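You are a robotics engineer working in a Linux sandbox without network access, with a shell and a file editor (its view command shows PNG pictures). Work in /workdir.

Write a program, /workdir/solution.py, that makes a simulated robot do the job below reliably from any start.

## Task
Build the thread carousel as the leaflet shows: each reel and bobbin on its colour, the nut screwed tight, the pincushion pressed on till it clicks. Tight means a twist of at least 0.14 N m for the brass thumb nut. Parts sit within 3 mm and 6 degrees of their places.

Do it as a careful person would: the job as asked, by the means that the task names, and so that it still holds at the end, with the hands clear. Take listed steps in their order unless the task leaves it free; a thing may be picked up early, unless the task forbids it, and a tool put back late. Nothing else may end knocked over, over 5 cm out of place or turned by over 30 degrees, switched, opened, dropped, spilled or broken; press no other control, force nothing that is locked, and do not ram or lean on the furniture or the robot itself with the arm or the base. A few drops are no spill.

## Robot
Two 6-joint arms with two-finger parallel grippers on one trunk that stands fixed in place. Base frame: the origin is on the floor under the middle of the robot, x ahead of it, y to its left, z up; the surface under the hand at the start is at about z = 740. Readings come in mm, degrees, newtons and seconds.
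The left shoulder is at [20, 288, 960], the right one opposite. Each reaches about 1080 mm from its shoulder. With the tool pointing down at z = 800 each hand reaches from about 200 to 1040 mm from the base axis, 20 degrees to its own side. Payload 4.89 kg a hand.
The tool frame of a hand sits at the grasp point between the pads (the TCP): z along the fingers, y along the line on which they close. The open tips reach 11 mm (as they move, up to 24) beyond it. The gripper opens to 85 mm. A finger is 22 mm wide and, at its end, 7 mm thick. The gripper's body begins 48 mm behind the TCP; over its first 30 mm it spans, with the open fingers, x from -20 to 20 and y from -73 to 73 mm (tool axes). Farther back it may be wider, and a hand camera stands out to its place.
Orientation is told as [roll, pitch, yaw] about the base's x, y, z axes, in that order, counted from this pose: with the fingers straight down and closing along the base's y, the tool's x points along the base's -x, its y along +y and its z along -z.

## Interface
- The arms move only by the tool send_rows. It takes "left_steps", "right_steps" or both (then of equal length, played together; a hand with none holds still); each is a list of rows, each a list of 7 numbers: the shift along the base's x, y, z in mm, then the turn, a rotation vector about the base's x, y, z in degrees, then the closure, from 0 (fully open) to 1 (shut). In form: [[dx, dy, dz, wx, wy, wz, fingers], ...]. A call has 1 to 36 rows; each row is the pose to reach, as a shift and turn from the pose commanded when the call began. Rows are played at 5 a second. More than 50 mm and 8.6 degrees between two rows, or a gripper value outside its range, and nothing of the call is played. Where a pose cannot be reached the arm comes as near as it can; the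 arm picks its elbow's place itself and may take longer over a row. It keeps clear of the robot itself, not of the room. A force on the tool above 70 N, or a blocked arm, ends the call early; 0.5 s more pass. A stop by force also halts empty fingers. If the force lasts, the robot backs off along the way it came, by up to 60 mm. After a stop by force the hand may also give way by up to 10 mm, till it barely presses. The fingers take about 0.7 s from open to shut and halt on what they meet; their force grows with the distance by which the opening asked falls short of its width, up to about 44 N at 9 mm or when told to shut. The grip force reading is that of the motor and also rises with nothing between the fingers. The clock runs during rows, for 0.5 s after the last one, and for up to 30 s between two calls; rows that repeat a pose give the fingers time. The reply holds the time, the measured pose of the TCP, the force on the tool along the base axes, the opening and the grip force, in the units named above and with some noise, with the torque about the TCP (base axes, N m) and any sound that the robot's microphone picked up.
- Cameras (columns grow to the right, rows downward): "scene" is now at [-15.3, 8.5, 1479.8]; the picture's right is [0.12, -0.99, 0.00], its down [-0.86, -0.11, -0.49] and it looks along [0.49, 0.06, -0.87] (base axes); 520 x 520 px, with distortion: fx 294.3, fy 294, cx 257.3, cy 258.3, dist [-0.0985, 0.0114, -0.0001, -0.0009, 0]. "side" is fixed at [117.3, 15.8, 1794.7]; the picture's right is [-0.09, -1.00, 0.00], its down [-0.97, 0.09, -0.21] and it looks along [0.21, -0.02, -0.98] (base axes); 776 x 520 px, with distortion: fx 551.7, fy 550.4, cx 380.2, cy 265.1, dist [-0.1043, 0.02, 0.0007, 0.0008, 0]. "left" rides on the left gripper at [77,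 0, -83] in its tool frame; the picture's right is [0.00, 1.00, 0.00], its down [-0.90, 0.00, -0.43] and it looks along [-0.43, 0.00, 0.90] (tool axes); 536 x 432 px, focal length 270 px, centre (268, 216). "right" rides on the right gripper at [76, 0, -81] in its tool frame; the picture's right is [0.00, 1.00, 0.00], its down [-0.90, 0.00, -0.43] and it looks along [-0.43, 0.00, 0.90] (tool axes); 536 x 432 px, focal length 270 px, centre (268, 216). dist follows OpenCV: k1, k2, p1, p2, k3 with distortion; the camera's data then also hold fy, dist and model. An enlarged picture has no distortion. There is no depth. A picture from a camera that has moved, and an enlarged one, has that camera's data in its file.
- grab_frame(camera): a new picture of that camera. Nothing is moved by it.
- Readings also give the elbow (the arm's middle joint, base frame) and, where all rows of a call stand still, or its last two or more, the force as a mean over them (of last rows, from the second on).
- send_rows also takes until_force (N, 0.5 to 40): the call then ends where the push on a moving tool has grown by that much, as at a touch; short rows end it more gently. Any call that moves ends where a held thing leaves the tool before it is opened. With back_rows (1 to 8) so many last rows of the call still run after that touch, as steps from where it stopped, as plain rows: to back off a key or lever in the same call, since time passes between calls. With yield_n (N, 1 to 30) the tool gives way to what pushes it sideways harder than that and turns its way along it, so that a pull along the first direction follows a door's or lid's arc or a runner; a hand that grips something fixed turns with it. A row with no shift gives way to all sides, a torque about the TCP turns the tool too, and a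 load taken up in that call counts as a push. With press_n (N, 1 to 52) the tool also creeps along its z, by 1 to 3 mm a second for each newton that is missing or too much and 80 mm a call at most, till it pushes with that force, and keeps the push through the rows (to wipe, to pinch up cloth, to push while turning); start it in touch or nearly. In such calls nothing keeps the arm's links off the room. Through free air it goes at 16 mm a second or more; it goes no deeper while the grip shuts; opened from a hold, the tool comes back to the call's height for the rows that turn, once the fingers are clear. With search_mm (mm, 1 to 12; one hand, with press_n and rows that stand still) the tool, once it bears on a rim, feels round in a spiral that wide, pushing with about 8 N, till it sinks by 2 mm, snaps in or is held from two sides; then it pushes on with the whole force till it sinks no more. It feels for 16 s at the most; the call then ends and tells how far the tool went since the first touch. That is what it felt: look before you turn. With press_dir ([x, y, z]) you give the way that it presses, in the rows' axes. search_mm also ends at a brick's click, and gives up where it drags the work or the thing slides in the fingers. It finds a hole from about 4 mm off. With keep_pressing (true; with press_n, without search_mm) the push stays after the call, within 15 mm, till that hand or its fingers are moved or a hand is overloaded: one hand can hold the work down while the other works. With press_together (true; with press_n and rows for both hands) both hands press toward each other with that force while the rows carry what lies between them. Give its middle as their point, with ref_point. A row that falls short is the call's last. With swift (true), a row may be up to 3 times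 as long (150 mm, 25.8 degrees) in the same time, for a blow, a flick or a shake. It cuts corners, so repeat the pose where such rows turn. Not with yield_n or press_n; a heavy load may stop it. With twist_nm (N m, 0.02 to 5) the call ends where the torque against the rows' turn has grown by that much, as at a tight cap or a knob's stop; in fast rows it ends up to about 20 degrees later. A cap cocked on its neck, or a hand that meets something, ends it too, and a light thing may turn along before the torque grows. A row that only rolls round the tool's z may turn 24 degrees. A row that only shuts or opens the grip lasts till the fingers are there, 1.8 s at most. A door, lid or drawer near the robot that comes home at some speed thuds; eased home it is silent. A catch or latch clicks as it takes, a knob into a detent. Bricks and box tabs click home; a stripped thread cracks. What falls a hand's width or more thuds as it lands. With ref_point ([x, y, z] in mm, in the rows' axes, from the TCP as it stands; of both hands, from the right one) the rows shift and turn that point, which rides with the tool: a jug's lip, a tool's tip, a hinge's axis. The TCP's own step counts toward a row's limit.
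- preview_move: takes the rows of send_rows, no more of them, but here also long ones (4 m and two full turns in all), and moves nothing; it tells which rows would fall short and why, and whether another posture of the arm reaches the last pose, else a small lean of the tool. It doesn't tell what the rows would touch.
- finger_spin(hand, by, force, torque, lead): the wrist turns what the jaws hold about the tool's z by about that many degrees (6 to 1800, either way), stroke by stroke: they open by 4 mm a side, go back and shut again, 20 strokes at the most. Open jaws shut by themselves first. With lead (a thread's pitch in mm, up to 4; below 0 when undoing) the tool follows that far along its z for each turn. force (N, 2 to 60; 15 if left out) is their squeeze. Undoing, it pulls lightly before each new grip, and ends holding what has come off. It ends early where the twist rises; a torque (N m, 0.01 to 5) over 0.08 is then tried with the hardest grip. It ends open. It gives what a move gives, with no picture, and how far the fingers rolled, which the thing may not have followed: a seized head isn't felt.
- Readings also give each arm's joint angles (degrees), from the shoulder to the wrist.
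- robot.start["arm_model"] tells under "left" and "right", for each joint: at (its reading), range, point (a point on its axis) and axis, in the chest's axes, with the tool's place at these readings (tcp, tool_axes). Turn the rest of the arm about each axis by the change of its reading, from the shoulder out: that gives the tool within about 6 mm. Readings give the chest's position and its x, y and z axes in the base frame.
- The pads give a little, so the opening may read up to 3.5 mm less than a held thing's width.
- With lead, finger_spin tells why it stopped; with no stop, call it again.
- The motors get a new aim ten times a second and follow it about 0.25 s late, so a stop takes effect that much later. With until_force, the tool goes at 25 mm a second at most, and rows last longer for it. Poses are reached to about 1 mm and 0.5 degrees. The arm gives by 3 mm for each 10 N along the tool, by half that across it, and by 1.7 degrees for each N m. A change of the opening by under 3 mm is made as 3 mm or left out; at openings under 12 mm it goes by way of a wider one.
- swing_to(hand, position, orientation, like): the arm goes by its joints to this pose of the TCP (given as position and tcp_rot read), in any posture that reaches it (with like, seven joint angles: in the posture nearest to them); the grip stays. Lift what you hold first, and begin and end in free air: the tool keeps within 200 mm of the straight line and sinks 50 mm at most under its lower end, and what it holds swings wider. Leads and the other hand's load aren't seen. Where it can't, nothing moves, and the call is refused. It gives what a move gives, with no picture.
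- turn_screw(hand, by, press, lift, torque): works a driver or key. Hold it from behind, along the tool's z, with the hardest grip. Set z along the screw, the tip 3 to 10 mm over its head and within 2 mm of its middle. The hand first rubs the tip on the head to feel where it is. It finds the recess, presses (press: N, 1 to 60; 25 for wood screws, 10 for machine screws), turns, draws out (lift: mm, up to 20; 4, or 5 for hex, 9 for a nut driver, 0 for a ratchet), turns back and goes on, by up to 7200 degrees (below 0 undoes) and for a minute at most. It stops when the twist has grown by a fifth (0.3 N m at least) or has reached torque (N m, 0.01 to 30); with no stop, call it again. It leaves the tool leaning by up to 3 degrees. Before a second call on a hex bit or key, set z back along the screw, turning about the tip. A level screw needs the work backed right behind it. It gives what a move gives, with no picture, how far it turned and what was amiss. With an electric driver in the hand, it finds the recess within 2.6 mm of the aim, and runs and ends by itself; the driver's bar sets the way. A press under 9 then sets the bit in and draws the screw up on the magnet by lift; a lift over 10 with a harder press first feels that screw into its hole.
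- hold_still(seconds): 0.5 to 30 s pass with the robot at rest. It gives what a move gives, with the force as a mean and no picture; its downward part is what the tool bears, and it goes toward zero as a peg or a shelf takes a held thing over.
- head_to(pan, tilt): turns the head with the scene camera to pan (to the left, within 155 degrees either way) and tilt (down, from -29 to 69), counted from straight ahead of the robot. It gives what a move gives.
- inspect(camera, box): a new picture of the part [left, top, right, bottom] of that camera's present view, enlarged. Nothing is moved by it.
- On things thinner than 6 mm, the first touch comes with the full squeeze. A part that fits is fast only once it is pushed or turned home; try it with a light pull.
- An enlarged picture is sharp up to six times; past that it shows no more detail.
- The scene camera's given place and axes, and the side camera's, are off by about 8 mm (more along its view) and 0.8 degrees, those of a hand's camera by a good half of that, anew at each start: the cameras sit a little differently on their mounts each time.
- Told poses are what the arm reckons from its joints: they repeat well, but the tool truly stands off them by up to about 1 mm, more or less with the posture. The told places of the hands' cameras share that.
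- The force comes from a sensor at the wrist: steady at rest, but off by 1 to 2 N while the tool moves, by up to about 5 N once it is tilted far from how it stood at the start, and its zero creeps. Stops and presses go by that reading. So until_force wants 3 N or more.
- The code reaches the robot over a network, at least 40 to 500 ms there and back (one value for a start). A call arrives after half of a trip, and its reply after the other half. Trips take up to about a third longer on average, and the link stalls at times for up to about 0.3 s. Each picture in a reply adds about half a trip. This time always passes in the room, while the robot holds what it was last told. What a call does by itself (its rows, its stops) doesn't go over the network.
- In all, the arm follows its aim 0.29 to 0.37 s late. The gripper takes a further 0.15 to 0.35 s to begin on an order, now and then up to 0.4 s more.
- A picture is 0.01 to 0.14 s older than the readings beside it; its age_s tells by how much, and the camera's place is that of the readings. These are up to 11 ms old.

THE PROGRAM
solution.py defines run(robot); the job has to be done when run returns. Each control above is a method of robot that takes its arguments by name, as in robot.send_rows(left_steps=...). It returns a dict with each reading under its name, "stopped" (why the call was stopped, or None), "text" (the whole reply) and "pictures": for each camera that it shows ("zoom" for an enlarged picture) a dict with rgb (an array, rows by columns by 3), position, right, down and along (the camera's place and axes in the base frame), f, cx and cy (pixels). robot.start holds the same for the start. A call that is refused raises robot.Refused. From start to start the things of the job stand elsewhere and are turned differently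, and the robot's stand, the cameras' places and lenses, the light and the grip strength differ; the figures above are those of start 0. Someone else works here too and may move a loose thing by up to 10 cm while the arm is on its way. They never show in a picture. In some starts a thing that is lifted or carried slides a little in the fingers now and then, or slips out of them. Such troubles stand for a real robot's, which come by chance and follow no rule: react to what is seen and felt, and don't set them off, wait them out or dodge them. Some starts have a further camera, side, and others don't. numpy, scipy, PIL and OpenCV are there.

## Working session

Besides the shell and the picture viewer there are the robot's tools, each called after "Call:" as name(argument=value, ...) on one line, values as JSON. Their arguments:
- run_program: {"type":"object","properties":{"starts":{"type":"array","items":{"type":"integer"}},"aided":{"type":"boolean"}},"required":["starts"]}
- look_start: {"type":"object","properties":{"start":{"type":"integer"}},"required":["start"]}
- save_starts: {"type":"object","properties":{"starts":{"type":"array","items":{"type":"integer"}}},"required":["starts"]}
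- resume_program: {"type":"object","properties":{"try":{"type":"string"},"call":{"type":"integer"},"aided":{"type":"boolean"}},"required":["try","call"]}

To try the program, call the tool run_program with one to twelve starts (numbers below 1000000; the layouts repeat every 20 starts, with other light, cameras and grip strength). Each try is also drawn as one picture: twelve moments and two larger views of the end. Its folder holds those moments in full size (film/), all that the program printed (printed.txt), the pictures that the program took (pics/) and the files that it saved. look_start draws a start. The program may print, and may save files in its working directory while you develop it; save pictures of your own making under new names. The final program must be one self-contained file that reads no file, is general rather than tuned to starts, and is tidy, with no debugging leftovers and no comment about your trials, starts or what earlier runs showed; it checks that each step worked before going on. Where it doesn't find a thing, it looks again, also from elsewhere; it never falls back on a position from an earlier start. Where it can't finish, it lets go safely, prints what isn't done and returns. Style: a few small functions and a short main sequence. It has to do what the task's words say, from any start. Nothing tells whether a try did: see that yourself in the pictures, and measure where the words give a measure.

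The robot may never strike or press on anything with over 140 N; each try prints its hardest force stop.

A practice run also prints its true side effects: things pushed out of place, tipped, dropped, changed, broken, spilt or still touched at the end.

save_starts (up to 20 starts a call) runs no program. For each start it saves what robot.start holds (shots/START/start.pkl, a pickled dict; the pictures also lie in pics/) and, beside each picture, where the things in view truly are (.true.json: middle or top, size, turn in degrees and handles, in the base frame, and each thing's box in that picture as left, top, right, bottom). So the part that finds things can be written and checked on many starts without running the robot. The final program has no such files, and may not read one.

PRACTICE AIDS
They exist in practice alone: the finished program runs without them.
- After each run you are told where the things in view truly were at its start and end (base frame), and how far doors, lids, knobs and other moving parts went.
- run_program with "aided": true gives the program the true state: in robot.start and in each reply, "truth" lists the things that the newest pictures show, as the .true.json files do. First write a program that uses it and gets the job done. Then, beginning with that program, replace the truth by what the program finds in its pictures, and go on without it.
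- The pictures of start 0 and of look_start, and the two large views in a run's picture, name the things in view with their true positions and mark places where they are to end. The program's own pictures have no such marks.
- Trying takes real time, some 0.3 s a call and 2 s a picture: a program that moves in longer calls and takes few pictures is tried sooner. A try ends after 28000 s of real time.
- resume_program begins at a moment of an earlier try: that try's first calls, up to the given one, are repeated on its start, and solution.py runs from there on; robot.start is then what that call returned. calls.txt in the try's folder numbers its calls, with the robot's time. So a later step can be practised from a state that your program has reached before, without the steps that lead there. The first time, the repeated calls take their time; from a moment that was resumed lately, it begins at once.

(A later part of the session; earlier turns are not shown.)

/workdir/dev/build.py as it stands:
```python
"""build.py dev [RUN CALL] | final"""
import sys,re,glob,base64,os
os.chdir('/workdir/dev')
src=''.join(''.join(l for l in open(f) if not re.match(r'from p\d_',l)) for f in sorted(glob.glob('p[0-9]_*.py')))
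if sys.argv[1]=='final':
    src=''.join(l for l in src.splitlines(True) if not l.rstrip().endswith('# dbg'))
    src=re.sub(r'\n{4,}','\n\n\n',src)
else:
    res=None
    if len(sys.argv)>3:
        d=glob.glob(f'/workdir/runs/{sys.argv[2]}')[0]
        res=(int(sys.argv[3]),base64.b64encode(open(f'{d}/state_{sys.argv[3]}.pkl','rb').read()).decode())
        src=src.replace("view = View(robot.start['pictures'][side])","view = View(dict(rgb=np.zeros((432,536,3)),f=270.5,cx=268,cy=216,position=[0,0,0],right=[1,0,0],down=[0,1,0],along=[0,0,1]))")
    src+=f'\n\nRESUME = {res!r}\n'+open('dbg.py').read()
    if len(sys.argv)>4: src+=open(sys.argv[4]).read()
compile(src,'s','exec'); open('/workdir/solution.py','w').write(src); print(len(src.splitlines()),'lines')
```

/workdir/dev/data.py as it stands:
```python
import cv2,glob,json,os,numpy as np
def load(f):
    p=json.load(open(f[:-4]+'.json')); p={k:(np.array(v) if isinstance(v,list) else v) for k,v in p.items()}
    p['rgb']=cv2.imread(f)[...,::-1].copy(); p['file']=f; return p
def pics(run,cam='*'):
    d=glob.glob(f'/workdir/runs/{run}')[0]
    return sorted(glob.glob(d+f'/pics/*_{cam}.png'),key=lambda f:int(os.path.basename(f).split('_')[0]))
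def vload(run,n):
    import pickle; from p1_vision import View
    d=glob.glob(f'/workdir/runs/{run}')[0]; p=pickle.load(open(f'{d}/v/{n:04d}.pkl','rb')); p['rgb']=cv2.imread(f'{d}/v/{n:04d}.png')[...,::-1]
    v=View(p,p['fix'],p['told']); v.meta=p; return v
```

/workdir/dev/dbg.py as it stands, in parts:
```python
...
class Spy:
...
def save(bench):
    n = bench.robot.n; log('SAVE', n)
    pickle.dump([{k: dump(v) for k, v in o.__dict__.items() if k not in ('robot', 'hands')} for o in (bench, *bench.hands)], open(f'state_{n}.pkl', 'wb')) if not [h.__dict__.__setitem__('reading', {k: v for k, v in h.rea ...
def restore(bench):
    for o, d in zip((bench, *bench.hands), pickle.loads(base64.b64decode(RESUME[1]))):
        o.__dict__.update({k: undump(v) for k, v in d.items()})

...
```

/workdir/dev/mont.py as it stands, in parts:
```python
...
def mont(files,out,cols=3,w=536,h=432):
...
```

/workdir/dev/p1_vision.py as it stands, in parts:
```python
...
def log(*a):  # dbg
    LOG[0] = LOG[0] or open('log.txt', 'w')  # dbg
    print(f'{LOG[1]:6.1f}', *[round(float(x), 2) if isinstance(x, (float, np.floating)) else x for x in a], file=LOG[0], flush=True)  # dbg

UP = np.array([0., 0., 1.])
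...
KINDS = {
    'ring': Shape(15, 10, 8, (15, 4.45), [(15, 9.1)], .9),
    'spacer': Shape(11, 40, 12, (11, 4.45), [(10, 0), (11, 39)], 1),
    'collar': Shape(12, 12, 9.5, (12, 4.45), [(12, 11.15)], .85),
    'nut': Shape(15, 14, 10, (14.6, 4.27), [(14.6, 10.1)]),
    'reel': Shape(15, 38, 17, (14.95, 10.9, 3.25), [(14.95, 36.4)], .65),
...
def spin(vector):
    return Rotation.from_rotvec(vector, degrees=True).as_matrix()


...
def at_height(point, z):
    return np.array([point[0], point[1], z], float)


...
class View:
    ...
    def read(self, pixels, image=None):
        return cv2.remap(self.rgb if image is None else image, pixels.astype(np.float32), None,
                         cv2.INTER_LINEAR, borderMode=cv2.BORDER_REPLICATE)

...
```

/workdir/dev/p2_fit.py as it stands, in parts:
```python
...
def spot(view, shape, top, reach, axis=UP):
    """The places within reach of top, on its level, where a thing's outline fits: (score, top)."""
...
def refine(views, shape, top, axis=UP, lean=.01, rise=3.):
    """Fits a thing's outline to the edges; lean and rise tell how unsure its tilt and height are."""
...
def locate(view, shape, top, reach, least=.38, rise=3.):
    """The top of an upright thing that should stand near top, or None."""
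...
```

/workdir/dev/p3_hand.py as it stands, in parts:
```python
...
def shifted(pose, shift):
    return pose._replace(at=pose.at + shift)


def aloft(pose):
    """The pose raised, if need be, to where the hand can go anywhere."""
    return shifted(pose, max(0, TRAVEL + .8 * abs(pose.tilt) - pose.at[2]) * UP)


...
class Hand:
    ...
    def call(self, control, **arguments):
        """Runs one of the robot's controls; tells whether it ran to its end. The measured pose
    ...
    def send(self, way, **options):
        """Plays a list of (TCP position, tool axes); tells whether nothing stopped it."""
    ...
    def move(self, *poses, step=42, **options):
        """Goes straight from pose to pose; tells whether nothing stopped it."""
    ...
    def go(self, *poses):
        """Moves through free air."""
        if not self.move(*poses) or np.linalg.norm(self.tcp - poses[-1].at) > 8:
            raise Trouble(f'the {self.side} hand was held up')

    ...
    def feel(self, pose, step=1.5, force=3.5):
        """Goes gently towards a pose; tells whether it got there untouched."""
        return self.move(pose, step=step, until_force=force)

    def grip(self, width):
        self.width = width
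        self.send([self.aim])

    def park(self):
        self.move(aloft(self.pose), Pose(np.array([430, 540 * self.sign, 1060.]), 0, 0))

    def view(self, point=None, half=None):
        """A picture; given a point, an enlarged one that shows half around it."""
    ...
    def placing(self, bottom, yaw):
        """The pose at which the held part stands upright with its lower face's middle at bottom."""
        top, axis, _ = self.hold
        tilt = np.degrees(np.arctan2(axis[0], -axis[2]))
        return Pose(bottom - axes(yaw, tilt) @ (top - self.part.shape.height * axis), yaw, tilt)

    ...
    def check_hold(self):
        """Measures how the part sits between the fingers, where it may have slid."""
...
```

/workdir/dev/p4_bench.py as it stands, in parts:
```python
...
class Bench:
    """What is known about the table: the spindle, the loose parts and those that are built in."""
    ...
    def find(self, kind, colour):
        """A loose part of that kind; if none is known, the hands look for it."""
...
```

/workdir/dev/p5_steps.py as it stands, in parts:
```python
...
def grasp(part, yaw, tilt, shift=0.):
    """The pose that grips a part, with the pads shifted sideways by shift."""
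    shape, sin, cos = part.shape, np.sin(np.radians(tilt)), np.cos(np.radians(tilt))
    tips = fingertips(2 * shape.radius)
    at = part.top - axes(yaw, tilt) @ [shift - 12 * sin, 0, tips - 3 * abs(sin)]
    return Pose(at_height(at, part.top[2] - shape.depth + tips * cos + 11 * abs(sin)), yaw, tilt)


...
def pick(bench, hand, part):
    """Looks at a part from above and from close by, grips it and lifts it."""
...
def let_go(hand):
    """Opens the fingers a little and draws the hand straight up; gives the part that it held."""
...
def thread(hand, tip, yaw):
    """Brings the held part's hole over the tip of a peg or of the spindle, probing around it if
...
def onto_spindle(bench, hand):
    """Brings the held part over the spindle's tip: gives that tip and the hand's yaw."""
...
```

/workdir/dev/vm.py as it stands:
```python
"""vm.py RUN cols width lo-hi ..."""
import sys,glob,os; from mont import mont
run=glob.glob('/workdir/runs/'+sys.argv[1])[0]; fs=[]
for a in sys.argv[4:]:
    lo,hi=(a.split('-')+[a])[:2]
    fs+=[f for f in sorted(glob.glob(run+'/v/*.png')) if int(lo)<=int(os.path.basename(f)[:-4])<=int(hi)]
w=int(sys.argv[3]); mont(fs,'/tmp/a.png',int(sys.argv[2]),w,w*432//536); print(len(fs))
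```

View /workdir/runs/011_start0/film.png

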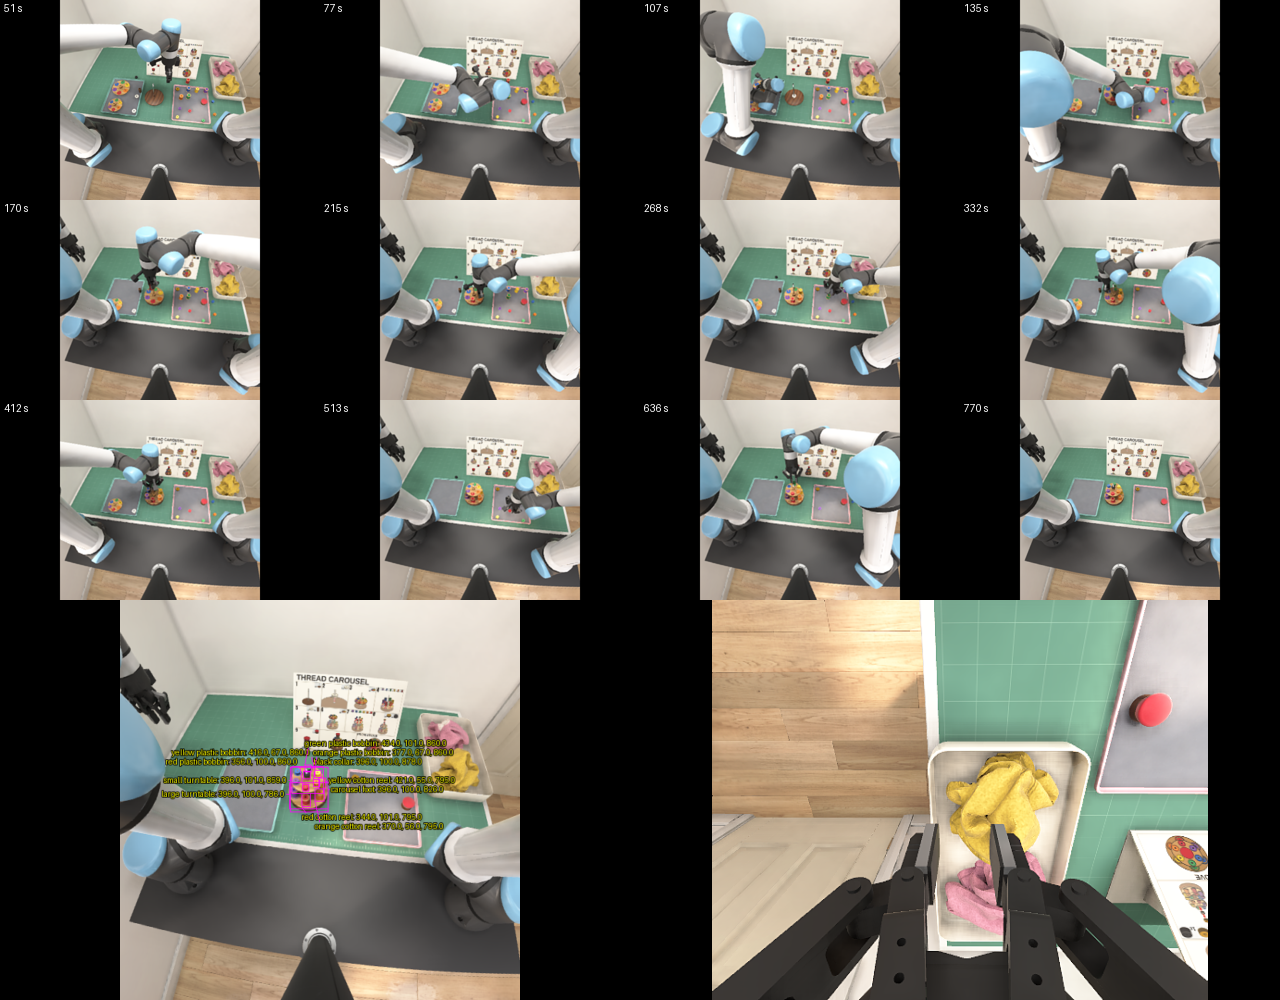

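```bash
cd /workdir/dev && grep -E "STEP|SAVE|fit|hold|TROUBLE|STOP|TEXT|MISS|short|seated" ../runs/011_start0/log.txt | cut -c1-190 | tail -12; tail -3 ../runs/011_start0/calls.txt; cat > x2.py <<'EOF'

def run(robot):
    robot = Spy(robot)
    bench = Bench(robot)
    restore(bench)
    part = bench.find('nut', None)
    hand = bench.hands[1]
    pick(bench, hand, part)
    tip, yaw = onto_spindle(bench, hand)
    hand.go(hand.placing(tip + 12 * UP, yaw))
    hand.check_hold()
    hand.move(hand.placing(tip + 4 * UP, yaw), step=5)
    hand.feel(hand.placing(tip - 12 * UP, yaw), 1.2, 4)
    log('at', hand.tcp - hand.placing(tip, yaw).at, tip)
    save(bench)
    for i in range(3):
        hand.call('finger_spin', hand=hand.side, by=720, lead=1.25, torque=.2)
        log('at', hand.tcp - hand.placing(tip, yaw).at, hand.read('tcp_rot'), hand.read('contact_force'), hand.read('torque'), hand.read('grip_width'))
        hand.view(tip, 30)
    save(bench)
EOF
python3 build.py dev '011_start0' 461 x2.py
```

```text
 720.5 SAVE 435
 720.5 STEP collar None
 728.7    fit [573.73 279.1  749.74] [-0.05 -0.04 -0.01] 0.76
 733.6    fit [573.78 279.52 751.57] [0.05 0.41 1.83] 0.94
 743.3    hold collar 0.73 [-4.13 -0.02 14.47] moved [-0.3  -0.04  0.13] [-0.07  0.07  0.  ] [0.17 0.61] 0.96
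 749.1    tip fit [396.52  99.87 913.34] [-0.2  -0.25  0.34] 0.72
 752.5    hold collar 0.71 [-4.12 -0.06 14.43] moved [ 0.01 -0.04 -0.04] [-0.09 -0.18 -0.  ] [0.22 0.23] 0.93
 757.2    short 0
 761.7   move left [392.39  99.23 893.41] 10.0 -0.26 err [ 0.31 -0.33  4.29] [-0.1  -0.24  0.4 ] F [-0.6  0.1  0.8] w 24.0 STOP
 761.7    seated -0.71
 766.3    fit [397.01  99.47 882.7 ] [ 0.49 -0.4  -1.3 ] 0.68
 766.3 SAVE 461
460 766.3 s send_rows
461 766.5 s inspect
462 770.0 s send_rows
1121 lines
```

Call:
resume_program(try="011_start0", call=461)

```text
start 0: the program ran to its end; ended at 826 s after 26 calls; force stops 0; side effects: none; picture: runs/012_start0/film.png
truly, at the start (base frame, mm): carousel foot middle [396.0, 100.0, 826.0], turned -10.0 degrees; white bearing ring middle [264.0, 225.0, 750.0], turned 79.0 degrees; large turntable middle [451.0, 377.0, 763.0], turned -90.0 degrees; long brown spacer middle [432.0, 215.0, 765.0], turned 116.0 degrees; white bearing ring middle [384.0, 232.0, 750.0], turned -40.0 degrees; small turntable middle [295.0, 377.0, 758.0], turned -90.0 degrees; black collar middle [573.0, 280.0, 746.0], turned -118.0 degrees; red cotton reel middle [570.0, -150.0, 759.0], turned 39.0 degrees; red plastic bobbin middle [312.0, -165.0, 751.0], turned -10.0 degrees; orange cotton reel middle [409.0, -99.0, 764.0], turned -2.0 degrees; orange plastic bobbin middle [306.0, -345.0, 746.0], turned 6.0 degrees; yellow cotton reel middle [486.0, -219.0, 764.0], turned -90.0 degrees; yellow plastic bobbin middle [256.0, -80.0, 751.0], turned -11.0 degrees; green cotton reel middle [422.0, -153.0, 764.0], turned -90.0 degrees; green plastic bobbin middle [249.0, -257.0, 751.0], turned 56.0 degrees; blue cotton reel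 middle [486.0, -153.0, 764.0], turned -90.0 degrees
truly, at the end (base frame, mm): carousel foot middle [396.0, 100.0, 826.0], turned -10.0 degrees; white bearing ring middle [396.0, 101.0, 841.0], turned 81.0 degrees; large turntable middle [396.0, 100.0, 786.0], turned -90.0 degrees; long brown spacer middle [396.0, 101.0, 816.0], turned 113.0 degrees; small turntable middle [396.0, 101.0, 859.0], turned -89.0 degrees; black collar middle [396.0, 100.0, 878.0], turned -118.0 degrees; red cotton reel middle [344.0, 100.0, 795.0], turned 79.0 degrees; red plastic bobbin middle [356.0, 100.0, 860.0], turned 3.0 degrees; orange cotton reel middle [370.0, 56.0, 795.0], turned -22.0 degrees; orange plastic bobbin middle [377.0, 67.0, 860.0], turned -42.0 degrees; yellow cotton reel middle [421.0, 55.0, 795.0], turned -49.0 degrees; yellow plastic bobbin middle [416.0, 67.0, 860.0], turned -20.0 degrees; green plastic bobbin middle [434.0, 101.0, 860.0], turned 97.0 degrees; blue plastic bobbin middle [414.0, 135.0, 860.0], turned 172.0 degrees; purple cotton reel middle [369.0, 145.0, 795.0], turned -135.0 degrees; purple plastic bobbin middle [375.0, 135.0, 860.0], turned -159.0 degrees
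```

```bash
cd /workdir/dev; cat ../runs/012_start0/log.txt | cut -c1-520 | tail -32; python3 vm.py 012_start0 4 480 470-490
```

```text
 781.0   move right [483.62 -71.02 786.94] -70.0 0 err [-0.22  0.22  0.16] [-0.1  0.   0. ] F [ 0.5  0.2 -0.8] w 38.4 
 783.2   move right [483.62 -71.02 773.94] -70.0 0 err [-0.02  0.22  0.16] [-0.1  0.   0. ] F [ 0.6 -0.8  0.4] w 38.4 
 786.4   move right [483.61 -70.94 786.02] -70.0 0.0 err [-0.01  0.34 -0.32] [-0.1  0.   0. ] F [ 0.1 -0.2 -2.5] w 29.6 
 788.5   move right [483.61 -70.87 980.  ] -70.0 0.0 err [-0.21  0.17 -0.2 ] [-0.1  0.   0. ] F [ 0.1  0.3 -1.3] w 29.6 
 788.5    pic 472
 788.5    hold nut 0.42 [-0.03  0.01 13.65] moved [ 0.18  0.06 -0.16] [0.86 0.27 0.01] [0.05 0.93] 0.71
 788.5    choose 30 0.0 24.83 99.0 Pose(at=array([396.63,  99.73, 960.65]), yaw=np.float64(-70.0), tilt=np.float64(0.856570311107898))
 791.6   move right [355.75  60.01 960.65] -70.0 0.86 err [-0.25  0.09 -0.35] [ 0.    0.04 -0.1 ] F [ 1.  -0.1 -0.6] w 29.6 
 791.6    pic 474
 791.6    tip [(0.7, array([-0.91, -0.45,  0.  ])), (0.48, array([-1.6 , -0.13,  0.  ]))]
 793.6   move right [453.48  95.58 960.65] -70.0 0.86 err [ 0.22  0.02 -0.35] [ 0.    0.04 -0.1 ] F [ 0.3 -0.3 -1.2] w 29.6 
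 793.6    pic 476
 793.6    tip [(0.73, array([-0.12, -0.06,  0.  ])), (0.25, array([2.01, 5.57, 0.  ]))]
 793.6    tip fit [396.14  99.15 911.66] [-0.38 -0.72 -1.34] 0.96
 795.5   move right [396.26  99.   959.3 ] -70.0 0.86 err [ 0.24 -0.2   0.2 ] [ 0.    0.04 -0.1 ] F [ 1.   0.1 -1.4] w 29.6 
 796.8   move right [396.26  99.   951.3 ] -70.0 0.86 err [ 0.14 -0.4  -0.  ] [ 0.    0.04 -0.1 ] F [ 0.5  0.  -0.5] w 29.6 
 796.8    pic 479
 796.8    hold nut 0.42 [-0.03  0.02 13.67] moved [-0.01  0.01  0.02] [-0.13  0.1  -0.  ] [ 0.4  -0.04] 0.67
 798.8   move right [396.25  99.04 943.33] -70.0 0.73 err [ 0.65 -0.14 -0.13] [ 0.    0.17 -0.1 ] F [ 0.4 -0.9 -1.5] w 29.6 
 800.6   move right [396.25  99.04 927.33] -70.0 0.73 err [ 0.05  0.36 13.17] [ 0.    0.27 -0.1 ] F [-0.5  2.2 -1. ] w 29.6 STOP
 800.6 at [0.05 0.36 1.17] [396.14  99.15 911.66]
 800.6 SAVE 481
 820.4 TEXT 482 finger_spin ['fingers rolled: 40.0', 'strokes: 1', 'stopped: the grip shut on nothing']
 820.4 at [ 0.55  0.36 -2.13] [ 0.5 -0.2 70.3] [ 0.6 -0.2  0.1] [ 0.03  0.07 -0.01] 0.0
 820.4    pic 483
 823.0 TEXT 484 finger_spin ['fingers rolled: 0.0', 'strokes: 0', 'stopped: the jaws are shut, and hold nothing']
 823.0 at [ 0.55  0.36 -2.13] [ 0.5 -0.2 70.3] [ 0.3 -0.2  0.3] [ 0.03  0.02 -0.02] 0.0
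 823.0    pic 485
 825.7 TEXT 486 finger_spin ['fingers rolled: 0.0', 'strokes: 0', 'stopped: the jaws are shut, and hold nothing']
 825.7 at [ 0.55  0.36 -2.13] [ 0.5 -0.2 70.3] [ 0.8 -0.5  0.1] [ 0.06  0.1  -0.02] 0.0
 825.7    pic 487
 825.7 SAVE 487
7
```

View /tmp/a.png

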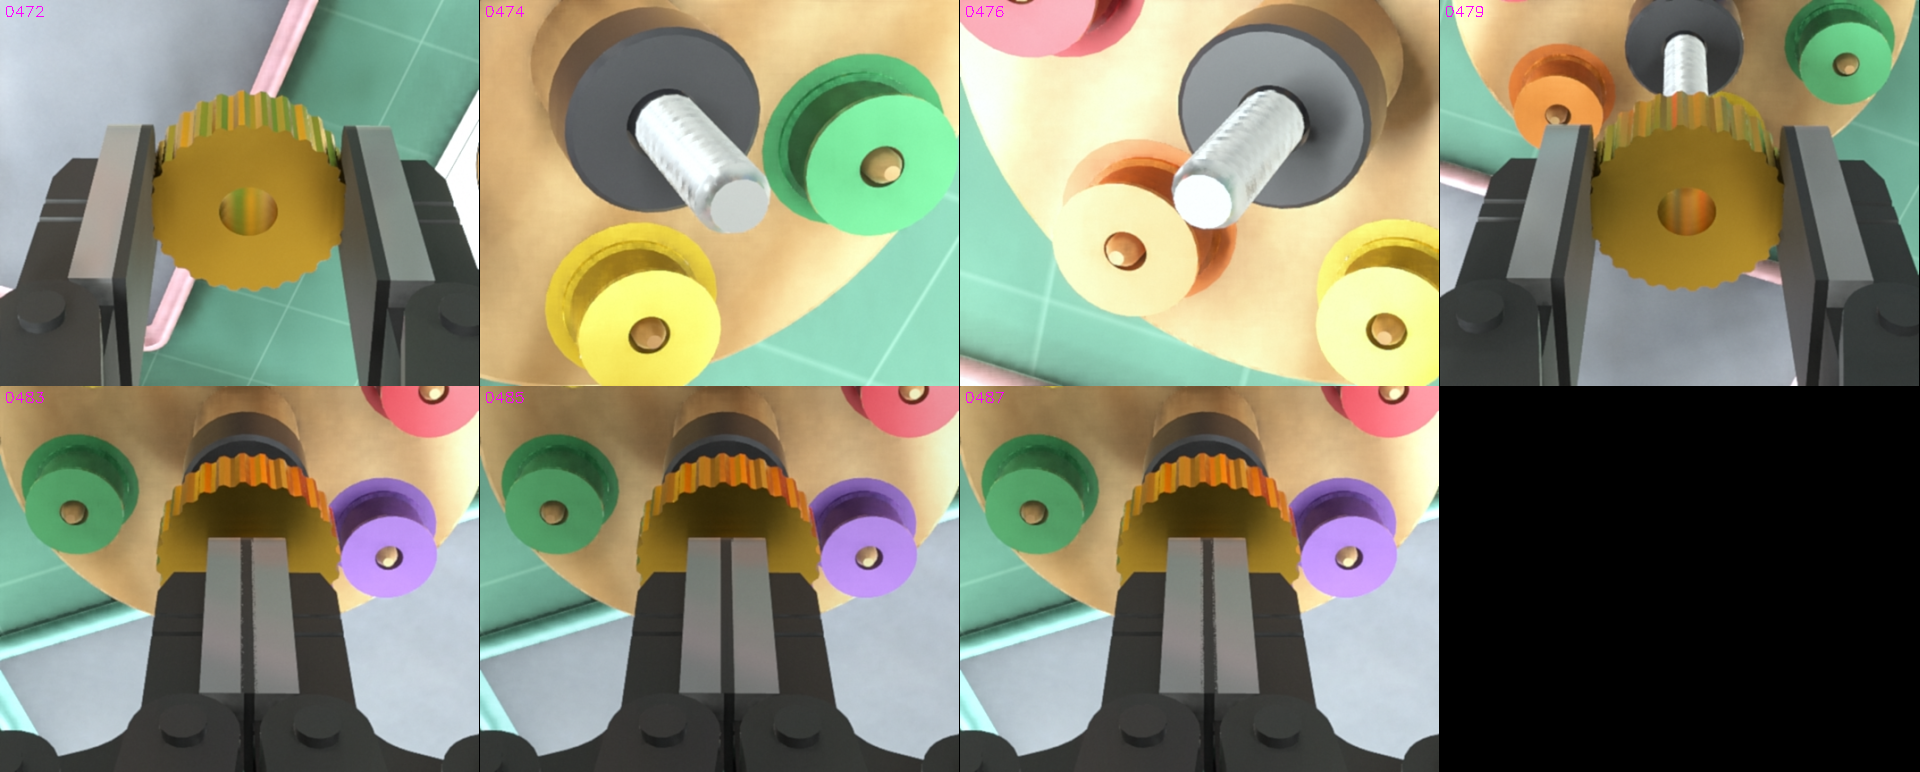

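```bash
cd /workdir/dev && python3 - <<'EOF'
from data import *; from p3_hand import *
v=vload('012_start0',483); sh=KINDS['nut']
for z in range(896,922,2):
    r=spot(v,sh,np.array([396.3,99.6,z]),8)
    print(z,[(round(float(s),2),p) for s,p in r[:1]])
EOF
cat > x2.py <<'EOF'

def run(robot):
    robot = Spy(robot)
    bench = Bench(robot)
    restore(bench)
    part = bench.find('nut', None)
    hand = bench.hands[1]
    pick(bench, hand, part)
    tip, yaw = onto_spindle(bench, hand)
    tip = thread(hand, tip, yaw)
    seat = at_height(tip, bench.level)
    hand.feel(hand.placing(seat, yaw), 1.5, 4)
    log('at', hand.tcp - hand.placing(seat, yaw).at, tip)
    save(bench)
    for i in range(8):
        hand.call('finger_spin', hand=hand.side, by=720, lead=1.25, torque=.2)
        log('at', hand.tcp - hand.placing(seat, yaw).at, hand.read('tcp_rot'), hand.read('contact_force'), hand.read('torque'), hand.read('grip_width'))
        hand.view(seat + 14*UP, 40)
        if hand.reading['stopped']: break
    print(hand.reading['text'], {k: v for k, v in hand.reading.items() if k not in ('text', 'pictures')})
    save(bench)
EOF
python3 build.py dev '011_start0' 461 x2.py
```

```text
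896 [(0.17, array([397.06,  96.59, 896.  ]))]
898 [(0.17, array([397.68,  93.89, 898.  ]))]
900 [(0.17, array([397.46,  93.  , 900.  ]))]
902 [(0.18, array([397.54,  92.39, 902.  ]))]
904 [(0.18, array([396.95,  91.8 , 904.  ]))]
906 [(0.15, array([399.17,  98.2 , 906.  ]))]
908 [(0.15, array([398.83,  97.08, 908.  ]))]
910 [(0.14, array([398.49,  95.88, 910.  ]))]
912 [(0.13, array([398.08,  94.71, 912.  ]))]
914 [(0.13, array([397.6 ,  93.66, 914.  ]))]
916 [(0.13, array([397.14,  92.6 , 916.  ]))]
918 [(0.13, array([396.4 ,  91.82, 918.  ]))]
920 []
1122 lines
```

Call:
resume_program(try="011_start0", call=461)

```text
start 0: the program ran to its end; ended at 990 s after 37 calls; force stops 0; side effects: none; picture: runs/013_start0/film.png
truly, at the start (base frame, mm): carousel foot middle [396.0, 100.0, 826.0], turned -10.0 degrees; white bearing ring middle [264.0, 225.0, 750.0], turned 79.0 degrees; large turntable middle [451.0, 377.0, 763.0], turned -90.0 degrees; long brown spacer middle [432.0, 215.0, 765.0], turned 116.0 degrees; white bearing ring middle [384.0, 232.0, 750.0], turned -40.0 degrees; small turntable middle [295.0, 377.0, 758.0], turned -90.0 degrees; black collar middle [573.0, 280.0, 746.0], turned -118.0 degrees; red cotton reel middle [570.0, -150.0, 759.0], turned 39.0 degrees; red plastic bobbin middle [312.0, -165.0, 751.0], turned -10.0 degrees; orange cotton reel middle [409.0, -99.0, 764.0], turned -2.0 degrees; orange plastic bobbin middle [306.0, -345.0, 746.0], turned 6.0 degrees; yellow cotton reel middle [486.0, -219.0, 764.0], turned -90.0 degrees; yellow plastic bobbin middle [256.0, -80.0, 751.0], turned -11.0 degrees; green cotton reel middle [422.0, -153.0, 764.0], turned -90.0 degrees; green plastic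 bobbin middle [249.0, -257.0, 751.0], turned 56.0 degrees; blue cotton reel middle [486.0, -153.0, 764.0], turned -90.0 degrees
truly, at the end (base frame, mm): carousel foot middle [395.0, 101.0, 826.0], turned -19.0 degrees; large turntable middle [395.0, 101.0, 786.0], turned -99.0 degrees; small turntable middle [395.0, 101.0, 859.0], turned -98.0 degrees; black collar middle [395.0, 101.0, 878.0], turned -127.0 degrees; red cotton reel middle [344.0, 109.0, 795.0], turned 70.0 degrees; red plastic bobbin middle [356.0, 107.0, 860.0], turned -7.0 degrees; orange cotton reel middle [362.0, 61.0, 795.0], turned -31.0 degrees; orange plastic bobbin middle [371.0, 70.0, 860.0], turned -52.0 degrees; yellow cotton reel middle [413.0, 52.0, 795.0], turned -58.0 degrees; yellow plastic bobbin middle [409.0, 65.0, 860.0], turned -29.0 degrees; green plastic bobbin middle [433.0, 96.0, 860.0], turned 88.0 degrees; blue plastic bobbin middle [419.0, 132.0, 860.0], turned 163.0 degrees; purple cotton reel middle [376.0, 149.0, 795.0], turned -144.0 degrees; purple plastic bobbin middle [380.0, 138.0, 860.0], turned -168.0 degrees; brass thumb nut middle [395.0, 101.0, 892.0], turned -90.0 degrees; red pincushion middle [390.0, -267.0, 763.0], turned 90.0 degrees
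time: 989.7
left_position: [429.5, 540.3, 1059.8]
left_tcp_rot: [0.0, -0.2, 0.2]
left_contact_force: [0.2, 0.4, 0.4]
left_mean force: [0.07, 0.29, 0.45]
left_torque: [-0.05, 0.0, 0.0]
left_grip_width: 32.5
left_grip_force: 0.1
left_joint angles: [-38.3, -16.7, 0.0, 116.3, 99.7, 89.9, -38.1]
left_elbow: [-32.0, 339.0, 1367.1]
right_position: [395.2, 99.8, 916.5]
right_tcp_rot: [1.2, -0.1, -15.3]
right_contact_force: [1.0, 0.6, -0.7]
right_mean force: [0.87, 0.85, -0.43]
right_torque: [-0.09, 0.13, -0.04]
right_grip_width: 44.0
right_grip_force: 0.0
right_joint angles: [44.4, 22.1, 0.0, 98.1, 121.3, 89.4, 59.8]
right_elbow: [169.0, -303.0, 1354.1]
chest position: [0.0, -0.0, 960.0]
chest axes: [[1.0, 0.0, 0.0], [0.0, 1.0, 0.0], [0.0, 0.0, 1.0]]
head pan, tilt: [6.9, 60.6]
fingers rolled: 670.0
strokes: 6
stopped: the twist at the wrist rose to the torque asked for {'stopped': 'the twist at the wrist rose to the torque asked for', 'time': 989.7, 'left_position': [429.5, 540.3, 1059.8], 'left_tcp_rot': [0.0, -0.2, 0.2], 'left_contact_force': [0.2, 0.4, 0.4], 'left_mean force': [0.07, 0.29, 0.45], 'left_torque': [-0.05, 0.0, 0.0], 'left_grip_width': 32.5, 'left_grip_force': 0.1, 'left_joint angles': [-38.3, -16.7, 0.0, 116.3, 99.7, 89.9, -38.1], 'left_elbow': [-32.0, 339.0, 1367.1], 'right_position': [395.2, 99.8, 916.5], 'right_tcp_rot': [1.2, -0.1, -15.3], 'right_contact_force': [1.0, 0.6, -0.7], 'right_mean force': [0.87, 0.85, -0.43], 'right_torque': [-0.09, 0.13, -0.04], 'right_grip_width': 44.0, 'right_grip_force': 0.0, 'right_joint angles': [44.4, 22.1, 0.0, 98.1, 121.3, 89.4, 59.8], 'right_elbow': [169.0, -303.0, 1354.1], 'chest position': [0.0, -0.0, 960.0], 'chest axes': [[1.0, 0.0, 0.0], [0.0, 1.0, 0.0], [0.0, 0.0, 1.0]], 'head pan, tilt': [6.9, 60.6], 'fingers rolled':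 670.0, 'strokes': 6}
```

```bash
cd /workdir/dev; cat ../runs/013_start0/log.txt | cut -c1-320 | tail -32; python3 vm.py 013_start0 4 480 479-520
```

```text
 797.1   move right [396.4   98.85 951.14] -70.0 1.02 err [0.1  0.05 0.26] [ 0.   -0.12 -0.1 ] F [ 0.1 -0.1 -0.5] w 29.6 
 797.1    pic 479
 797.1    hold nut 0.4 [ 0.35 -0.01 12.7 ] moved [ 0.07  0.01 -0.09] [-0.11  0.42 -0.  ] [0.15 0.06] 0.67
 799.0   move right [396.5   98.84 943.05] -70.0 0.91 err [ 0.3  -0.04  0.05] [ 0.   -0.01 -0.1 ] F [ 0.3 -0.4 -1.3] w 29.6 
 801.2   move right [396.5   98.84 933.05] -70.0 0.91 err [-0.2   0.76  6.15] [ 0.   -0.01 -0.1 ] F [ 0.4  0.3 -1.5] w 29.6 STOP
 801.2 MISSED
 802.4   move right [396.3  99.6 945.2] -70.1 0.9 err [ 0.2 -1.1 -0.1] [0. 0. 0.] F [ 0.3 -0.7 -0.9] w 29.6 
 803.6   move right [397.02  97.43 951.05] -70.0 0.91 err [ 0.68 -0.83  0.25] [ 0.   -0.01 -0.1 ] F [ 0.5  0.1 -1. ] w 29.6 
 803.6    pic 484
 803.6    hold nut 0.4 [ 0.36 -0.01 12.67] moved [ 0.02 -0.   -0.02] [-0.02  0.01 -0.  ] [0.16 0.04] 0.66
 805.5   move right [397.02  97.42 943.02] -70.0 0.89 err [-0.12  0.18  0.18] [ 0.    0.01 -0.1 ] F [ 0.8  0.3 -0.5] w 29.6 
 807.4   move right [397.02  97.42 933.02] -70.0 0.89 err [-0.02 -0.12  7.98] [ 0.    0.01 -0.1 ] F [1.3 0.5 0.1] w 29.6 STOP
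 807.4 MISSED
 808.6   move right [397.   97.3 947. ] -70.1 0.9 err [-0.1  0.2  0. ] [0. 0. 0.] F [ 1.  -0.3 -1. ] w 29.6 
 809.9   move right [396.   100.24 951.02] -70.0 0.89 err [ 0.2  -0.24 -0.42] [0.   0.01 0.4 ] F [ 1.  -1.1 -1.7] w 29.6 
 809.9    pic 489
 809.9    hold nut 0.43 [ 0.37 -0.01 12.65] moved [ 0.01  0.   -0.02] [-0.01 -0.03 -0.  ] [0.13 0.02] 0.69
 811.8   move right [395.99 100.23 943.  ] -70.0 0.87 err [ 0.41 -0.53  0.3 ] [0.   0.03 0.4 ] F [ 0.6 -0.5 -1.2] w 29.6 
 814.7   move right [395.99 100.23 933.  ] -70.0 0.87 err [ 0.71 -0.13  0.1 ] [ 0.    0.03 -0.1 ] F [ 0.6 -0.4 -0.7] w 29.6 
 817.4   move right [395.99 100.23 910.65] -70.0 0.87 err [-0.09  0.17 10.05] [ 0.1   0.03 -0.1 ] F [ 0.  -0.6 -0.3] w 29.6 STOP
 817.4 at [-0.09  0.17 10.05] [395.76 100.75 912.35]
 817.4 SAVE 492
 870.5 TEXT 493 finger_spin ['fingers rolled: 720.0', 'strokes: 5']
 870.5 at [-0.69 -0.53  8.85] [  0.3   1.1 -69.6] [ 0.9 -0.6 -0.4] [ 0.09  0.14 -0.03] 44.4
 870.5    pic 494
 925.4 TEXT 495 finger_spin ['fingers rolled: 720.0', 'strokes: 5']
 925.4 at [-0.89 -0.33  7.65] [  0.9   0.7 -69.2] [ 0.6  0.5 -1. ] [-0.06  0.07 -0.03] 44.4
 925.4    pic 496
 989.7 TEXT 497 finger_spin ['fingers rolled: 670.0', 'strokes: 6', 'stopped: the twist at the wrist rose to the torque asked for']
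 989.7 at [-0.79 -0.43  5.85] [  1.2  -0.1 -15.3] [ 1.   0.6 -0.7] [-0.09  0.13 -0.04] 44.0
 989.7    pic 498
 989.7 SAVE 498
6
```

View /tmp/a.png

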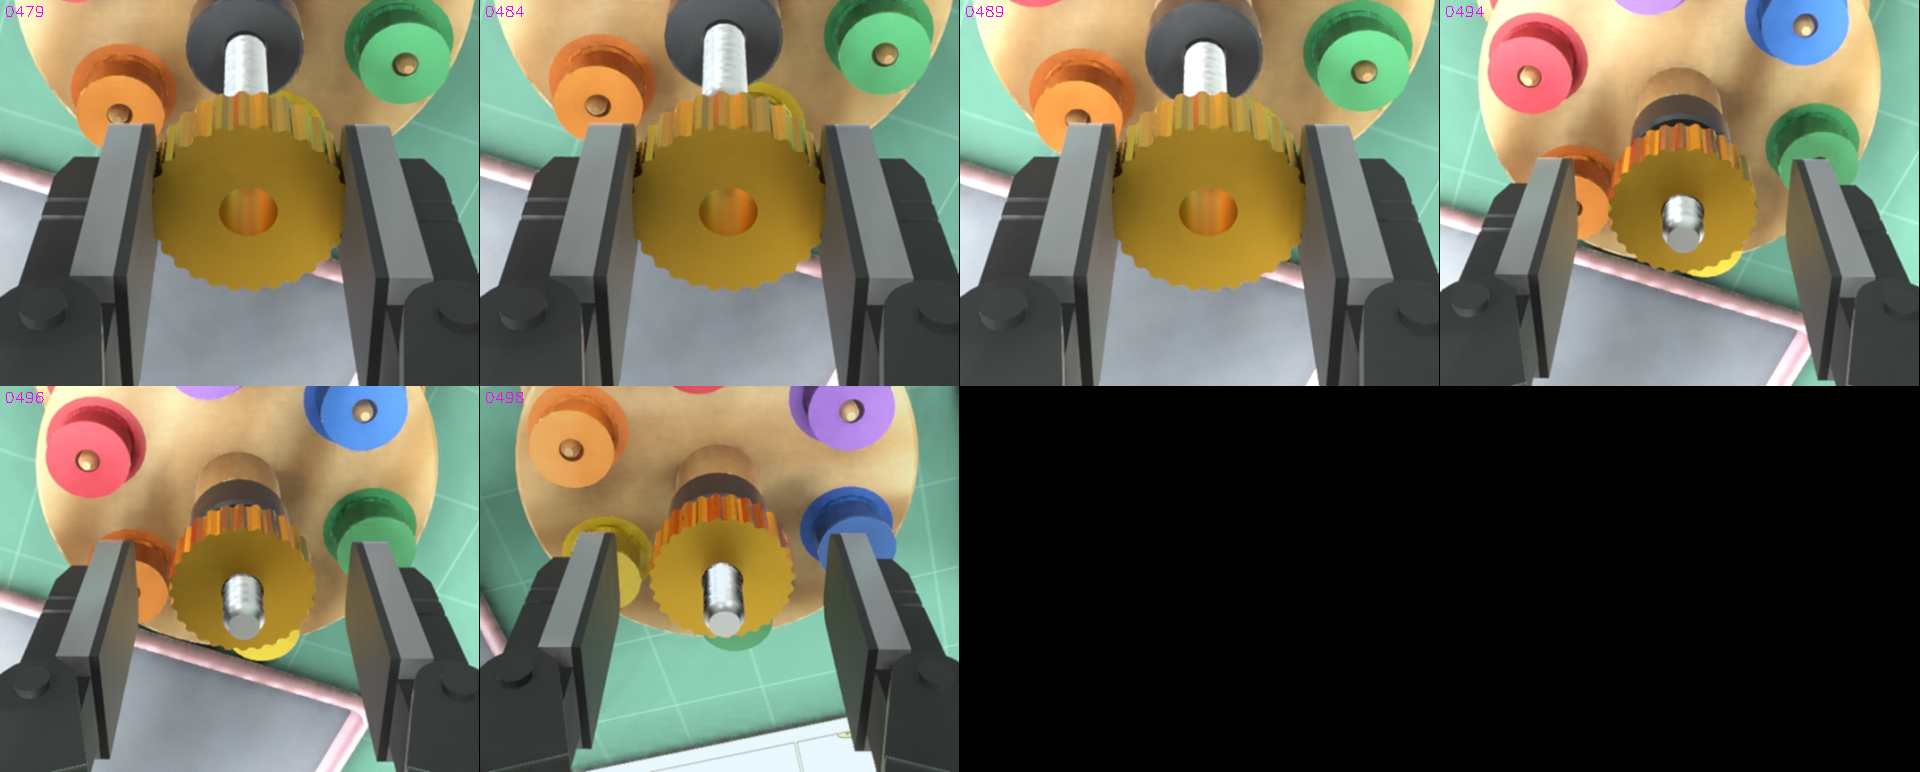

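```bash
cd /workdir/dev && cat > x2.py <<'EOF'

def run(robot):
    robot = Spy(robot)
    bench = Bench(robot)
    restore(bench)
    part = bench.find('nut', None)
    hand = bench.hands[1]
    pick(bench, hand, part)
    tip, yaw = onto_spindle(bench, hand)
    tip = thread(hand, tip, yaw)
    seat = at_height(tip, bench.level)
    hand.feel(hand.placing(seat, yaw), 1.5, 4)
    def at(): log('at', hand.tcp - hand.placing(seat, yaw).at, hand.read('tcp_rot'), hand.read('contact_force'), hand.read('torque'), hand.read('grip_width'))
    at()
    for i in range(3):
        hand.call('finger_spin', hand=hand.side, by=1800, lead=1.25, torque=.08)
        at()
        if hand.reading['stopped']: break
    hand.width = 38
    top = locate(hand.view(seat + 14*UP, 30), part.shape, seat + 14*UP, 6)
    part.top = top
    hand.go(grasp(part, yaw, 0)); at()
    hand.grip(19); at()
    hand.send([hand.aim]*4, press_n=10); at()
    for i in range(14):
        a = hand.aim
        hand.send([(a[0], spin([0,0,-k]) @ a[1]) for k in (1,2,3,4,4,4)], press_n=10, twist_nm=.3); at()
        if abs(hand.read('torque')[2]) > .28: break
    hand.send([hand.aim]*4); at()
    hand.grip(38); at()
    hand.part = None; hand.go(aloft(hand.pose)); bench.built.append(part)
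    locate(hand.view(seat + 14*UP, 30), part.shape, seat + 14*UP, 6)
    save(bench)
    part = bench.find('pincushion', None)
    pick(bench, hand, part)
    tip, yaw = onto_spindle(bench, hand)
    seat = at_height(tip, bench.level)
    hand.go(hand.placing(tip + 12 * UP, yaw))
    hand.check_hold()
    hand.move(hand.placing(tip + 4 * UP, yaw), step=5)
    hand.feel(hand.placing(seat - 4*UP, yaw), 1.2, 4); at()
    for f in (8, 14, 20, 26, 32):
        hand.send([hand.aim]*8, press_n=f); at()
        hand.view(tip, 45)
        if 'click' in hand.reading['text']: print(hand.reading['text']); break
    hand.check_hold()
    hand.feel(shifted(hand.pose, 3*UP), .5, 3); at()
    hand.move(shifted(hand.pose, -3*UP), step=1); at()
    let_go(hand)
    locate(hand.view(seat + 27*UP, 40), part.shape, seat + 27*UP, 6)
    hand.park()
EOF
python3 build.py dev '011_start0' 461 x2.py
```

```text
1152 lines
```

Call:
resume_program(try="011_start0", call=461)

```text
start 0: the program crashed; ended at 987 s after 35 calls; force stops 0; side effects: none; picture: runs/014_start0/film.png
truly, at the start (base frame, mm): carousel foot middle [396.0, 100.0, 826.0], turned -10.0 degrees; white bearing ring middle [264.0, 225.0, 750.0], turned 79.0 degrees; large turntable middle [451.0, 377.0, 763.0], turned -90.0 degrees; long brown spacer middle [432.0, 215.0, 765.0], turned 116.0 degrees; white bearing ring middle [384.0, 232.0, 750.0], turned -40.0 degrees; small turntable middle [295.0, 377.0, 758.0], turned -90.0 degrees; black collar middle [573.0, 280.0, 746.0], turned -118.0 degrees; red cotton reel middle [570.0, -150.0, 759.0], turned 39.0 degrees; red plastic bobbin middle [312.0, -165.0, 751.0], turned -10.0 degrees; orange cotton reel middle [409.0, -99.0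, 764.0], turned -2.0 degrees; orange plastic bobbin middle [306.0, -345.0, 746.0], turned 6.0 degrees; yellow cotton reel middle [486.0, -219.0, 764.0], turned -90.0 degrees; yellow plastic bobbin middle [256.0, -80.0, 751.0], turned -11.0 degrees; green cotton reel middle [422.0, -153.0, 764.0], turned -90.0 degrees; green plastic bobbin middle [249.0, -257.0, 751.0], turned 56.0 degrees; blue cotton reel middle [486.0, -153.0, 764.0], turned -90.0 degrees
truly, at the end (base frame, mm): carousel foot middle [395.0, 103.0, 826.0], turned -6.0 degrees; large turntable middle [395.0, 102.0, 786.0], turned -87.0 degrees; small turntable middle [395.0, 103.0, 859.0], turned -85.0 degrees; black collar middle [395.0, 102.0, 878.0], turned -114.0 degrees; red cotton reel middle [344.0, 100.0, 795.0], turned 83.0 degrees; red plastic bobbin middle [356.0, 100.0, 860.0], turned 6.0 degrees; orange cotton reel middle [372.0, 57.0, 795.0], turned -18.0 degrees; orange plastic bobbin middle [379.0, 68.0, 860.0], turned -39.0 degrees; yellow cotton reel middle [424.0, 59.0, 795.0], turned -46.0 degrees; yellow plastic bobbin middle [417.0, 70.0, 860.0], turned -16.0 degrees; green plastic bobbin middle [434.0, 106.0, 860.0], turned 100.0 degrees; blue plastic bobbin middle [412.0, 139.0, 860.0], turned 175.0 degrees; purple cotton reel middle [366.0, 146.0, 795.0], turned -132.0 degrees; purple plastic bobbin middle [372.0, 135.0, 860.0], turned -156.0 degrees; brass thumb nut middle [395.0, 103.0, 892.0], turned -68.0 degrees; red pincushion middle [390.0, -267.0, 763.0], turned 90.0 degrees
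Traceback (most recent call last):
  File "solution.py", line 1123, in run
    hand.go(grasp(part, yaw, 0)); at()
            ~~~~~^^^^^^^^^^^^^^
  File "solution.py", line 840, in grasp
    at = part.top - axes(yaw, tilt) @ [shift - 12 * sin, 0, tips - 3 * abs(sin)]
         ~~~~~~~~~^~~~~~~~~~~~~~~~~~~~~~~~~~~~~~~~~~~~~~~~~~~~~~~~~~~~~~~~~~~~~~
TypeError: unsupported operand type(s) for -: 'NoneType' and 'float'
```

```bash
cd /workdir/dev; grep -v " move \|choose\|spot\| pic " ../runs/014_start0/log.txt | cut -c1-250 | tail -62
```

```text
 773.6    fit [484.63 -72.11 759.19] [ 1.11  0.13 -0.01] 0.58
 778.6    fit [483.77 -71.03 760.15] [-0.86  1.08  0.97] 0.69
 788.4    hold nut 0.38 [ 0.26 -0.06 13.35] moved [ 0.45  0.27 -0.5 ] [ 0.93 -0.06  0.01] [-0.88  0.78] 0.69
 791.5    tip [(0.66, array([-0.25, -0.48,  0.  ])), (0.26, array([-5.55,  2.36,  0.  ]))]
 793.6    tip [(0.73, array([-0.35, -0.28,  0.  ])), (0.24, array([2.09, 6.23, 0.  ]))]
 793.6    tip fit [396.09  99.46 912.73] [-0.43 -0.42 -0.27] 0.78
 796.8    hold nut 0.4 [ 0.5  -0.05 13.02] moved [ 0.24  0.01 -0.33] [-0.62  0.17 -0.01] [ 0.07 -1.02] 0.67
 800.8 MISSED
 803.3    hold nut 0.41 [ 0.26 -0.05 13.34] moved [-0.24 -0.01  0.32] [0.32 0.02 0.  ] [-0.17  0.29] 0.66
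 807.3 MISSED
 809.8    hold nut 0.44 [ 0.24 -0.04 13.36] moved [-0.02  0.01  0.02] [-0.01  0.03 -0.  ] [-0.11  0.19] 0.68
 817.4 at [ 0.12 -0.1   9.95] [ -0.2   0.4 -70.3] [ 1.7 -0.3 -1. ] [ 0.05  0.12 -0.01] 29.6
 883.5 TEXT 493 finger_spin ['fingers rolled: 940.0', 'strokes: 6']
 883.5 at [ 0.42 -0.7   8.05] [  -0.4    0.6 -109.2] [ 0.6 -0.4 -0.6] [ 0.08  0.06 -0.03] 44.4
 949.5 TEXT 494 finger_spin ['fingers rolled: 900.0', 'strokes: 6']
 949.5 at [0.52 1.3  6.65] [   0.     0.3 -108.8] [ 1.  -0.1  0.1] [ 0.02  0.12 -0.02] 44.4
 986.6 TEXT 495 finger_spin ['fingers rolled: 279.0', 'strokes: 4', 'stopped: the twist at the wrist rose to the torque asked for']
 986.6 at [0.12 1.1  6.65] [ 0.9 -0.2  6.2] [ 0.6 -0.3 -1.3] [ 0.07  0.07 -0.02] 44.0
```

```bash
cd /workdir/dev && tail -3 ../runs/014_start0/log.txt | cut -c1-200; python3 - <<'EOF'
from data import *; from p3_hand import *; from mont import mont
ims=[]
for run,n,xy in (('014_start0',496,(395,102.5)),('013_start0',498,(395,101)),('013_start0',494,(395.5,100.5))):
    v=vload(run,n); sh=KINDS['nut']
    for z in (896,898,900,902,904,906):
        r=spot(v,sh,np.array([*xy,z]),8)
        f=refine([v],sh,r[0][1])
        print(z,[(round(float(s),2),p) for s,p in r[:1]],f.top,f.support)
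    ims.append(v.rgb[...,::-1].astype(np.uint8))
mont(ims,'/tmp/a.png',3,536,432)
EOF
```

```text
 986.6 at [0.12 1.1  6.65] [ 0.9 -0.2  6.2] [ 0.6 -0.3 -1.3] [ 0.07  0.07 -0.02] 44.0
 986.6    pic 496
 986.6    spot 15 [(0.37, array([1.01, 1.18, 0.  ])), (0.22, array([-4.18,  0.75,  0.  ]))]
896 [(0.31, array([397.93, 102.1 , 896.  ]))] [395.83 101.9  899.04] 0.47270235
898 [(0.38, array([396.62, 102.01, 898.  ]))] [396.17 101.88 899.21] 0.48602238
900 [(0.39, array([395.33, 101.8 , 900.  ]))] [395.71 101.89 899.23] 0.48538965
902 [(0.34, array([394.07, 101.68, 902.  ]))] [394.75 101.73 900.68] 0.4884668
904 [(0.26, array([393.07, 101.5 , 904.  ]))] [395.82 101.87 899.7 ] 0.5039193
906 [(0.23, array([392.56, 101.52, 906.  ]))] [394.27 101.67 901.45] 0.47889268
896 [(0.32, array([397.39,  99.64, 896.  ]))] [396.22 100.   897.91] 0.4443283
898 [(0.37, array([396.21,  99.91, 898.  ]))] [395.41 100.15 899.22] 0.4213746
900 [(0.4, array([394.91, 100.22, 900.  ]))] [395.27 100.18 899.46] 0.42036566
902 [(0.34, array([393.67, 100.52, 902.  ]))] [395.18 100.2  899.62] 0.42741424
904 [(0.26, array([392.66, 100.74, 904.  ]))] [395.1  100.23 899.76] 0.4434227
906 [(0.22, array([392.36, 100.97, 906.  ]))] [391.3  101.16 907.76] 0.32124403
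896 [(0.27, array([397.68,  95.3 , 896.  ]))] [397.29  95.99 897.59] 0.25811246
898 [(0.31, array([397.18,  96.65, 898.  ]))] [396.18  98.37 901.64] 0.38842165
900 [(0.35, array([396.68,  97.81, 900.  ]))] [395.85  99.31 903.15] 0.4800963
902 [(0.4, array([396.01,  98.77, 902.  ]))] [395.82  99.39 903.29] 0.46829513
904 [(0.42, array([395.52,  99.98, 904.  ]))] [395.78  99.46 903.42] 0.48076442
906 [(0.36, array([394.97, 101.06, 906.  ]))] [395.41  99.87 904.44] 0.46479595
```

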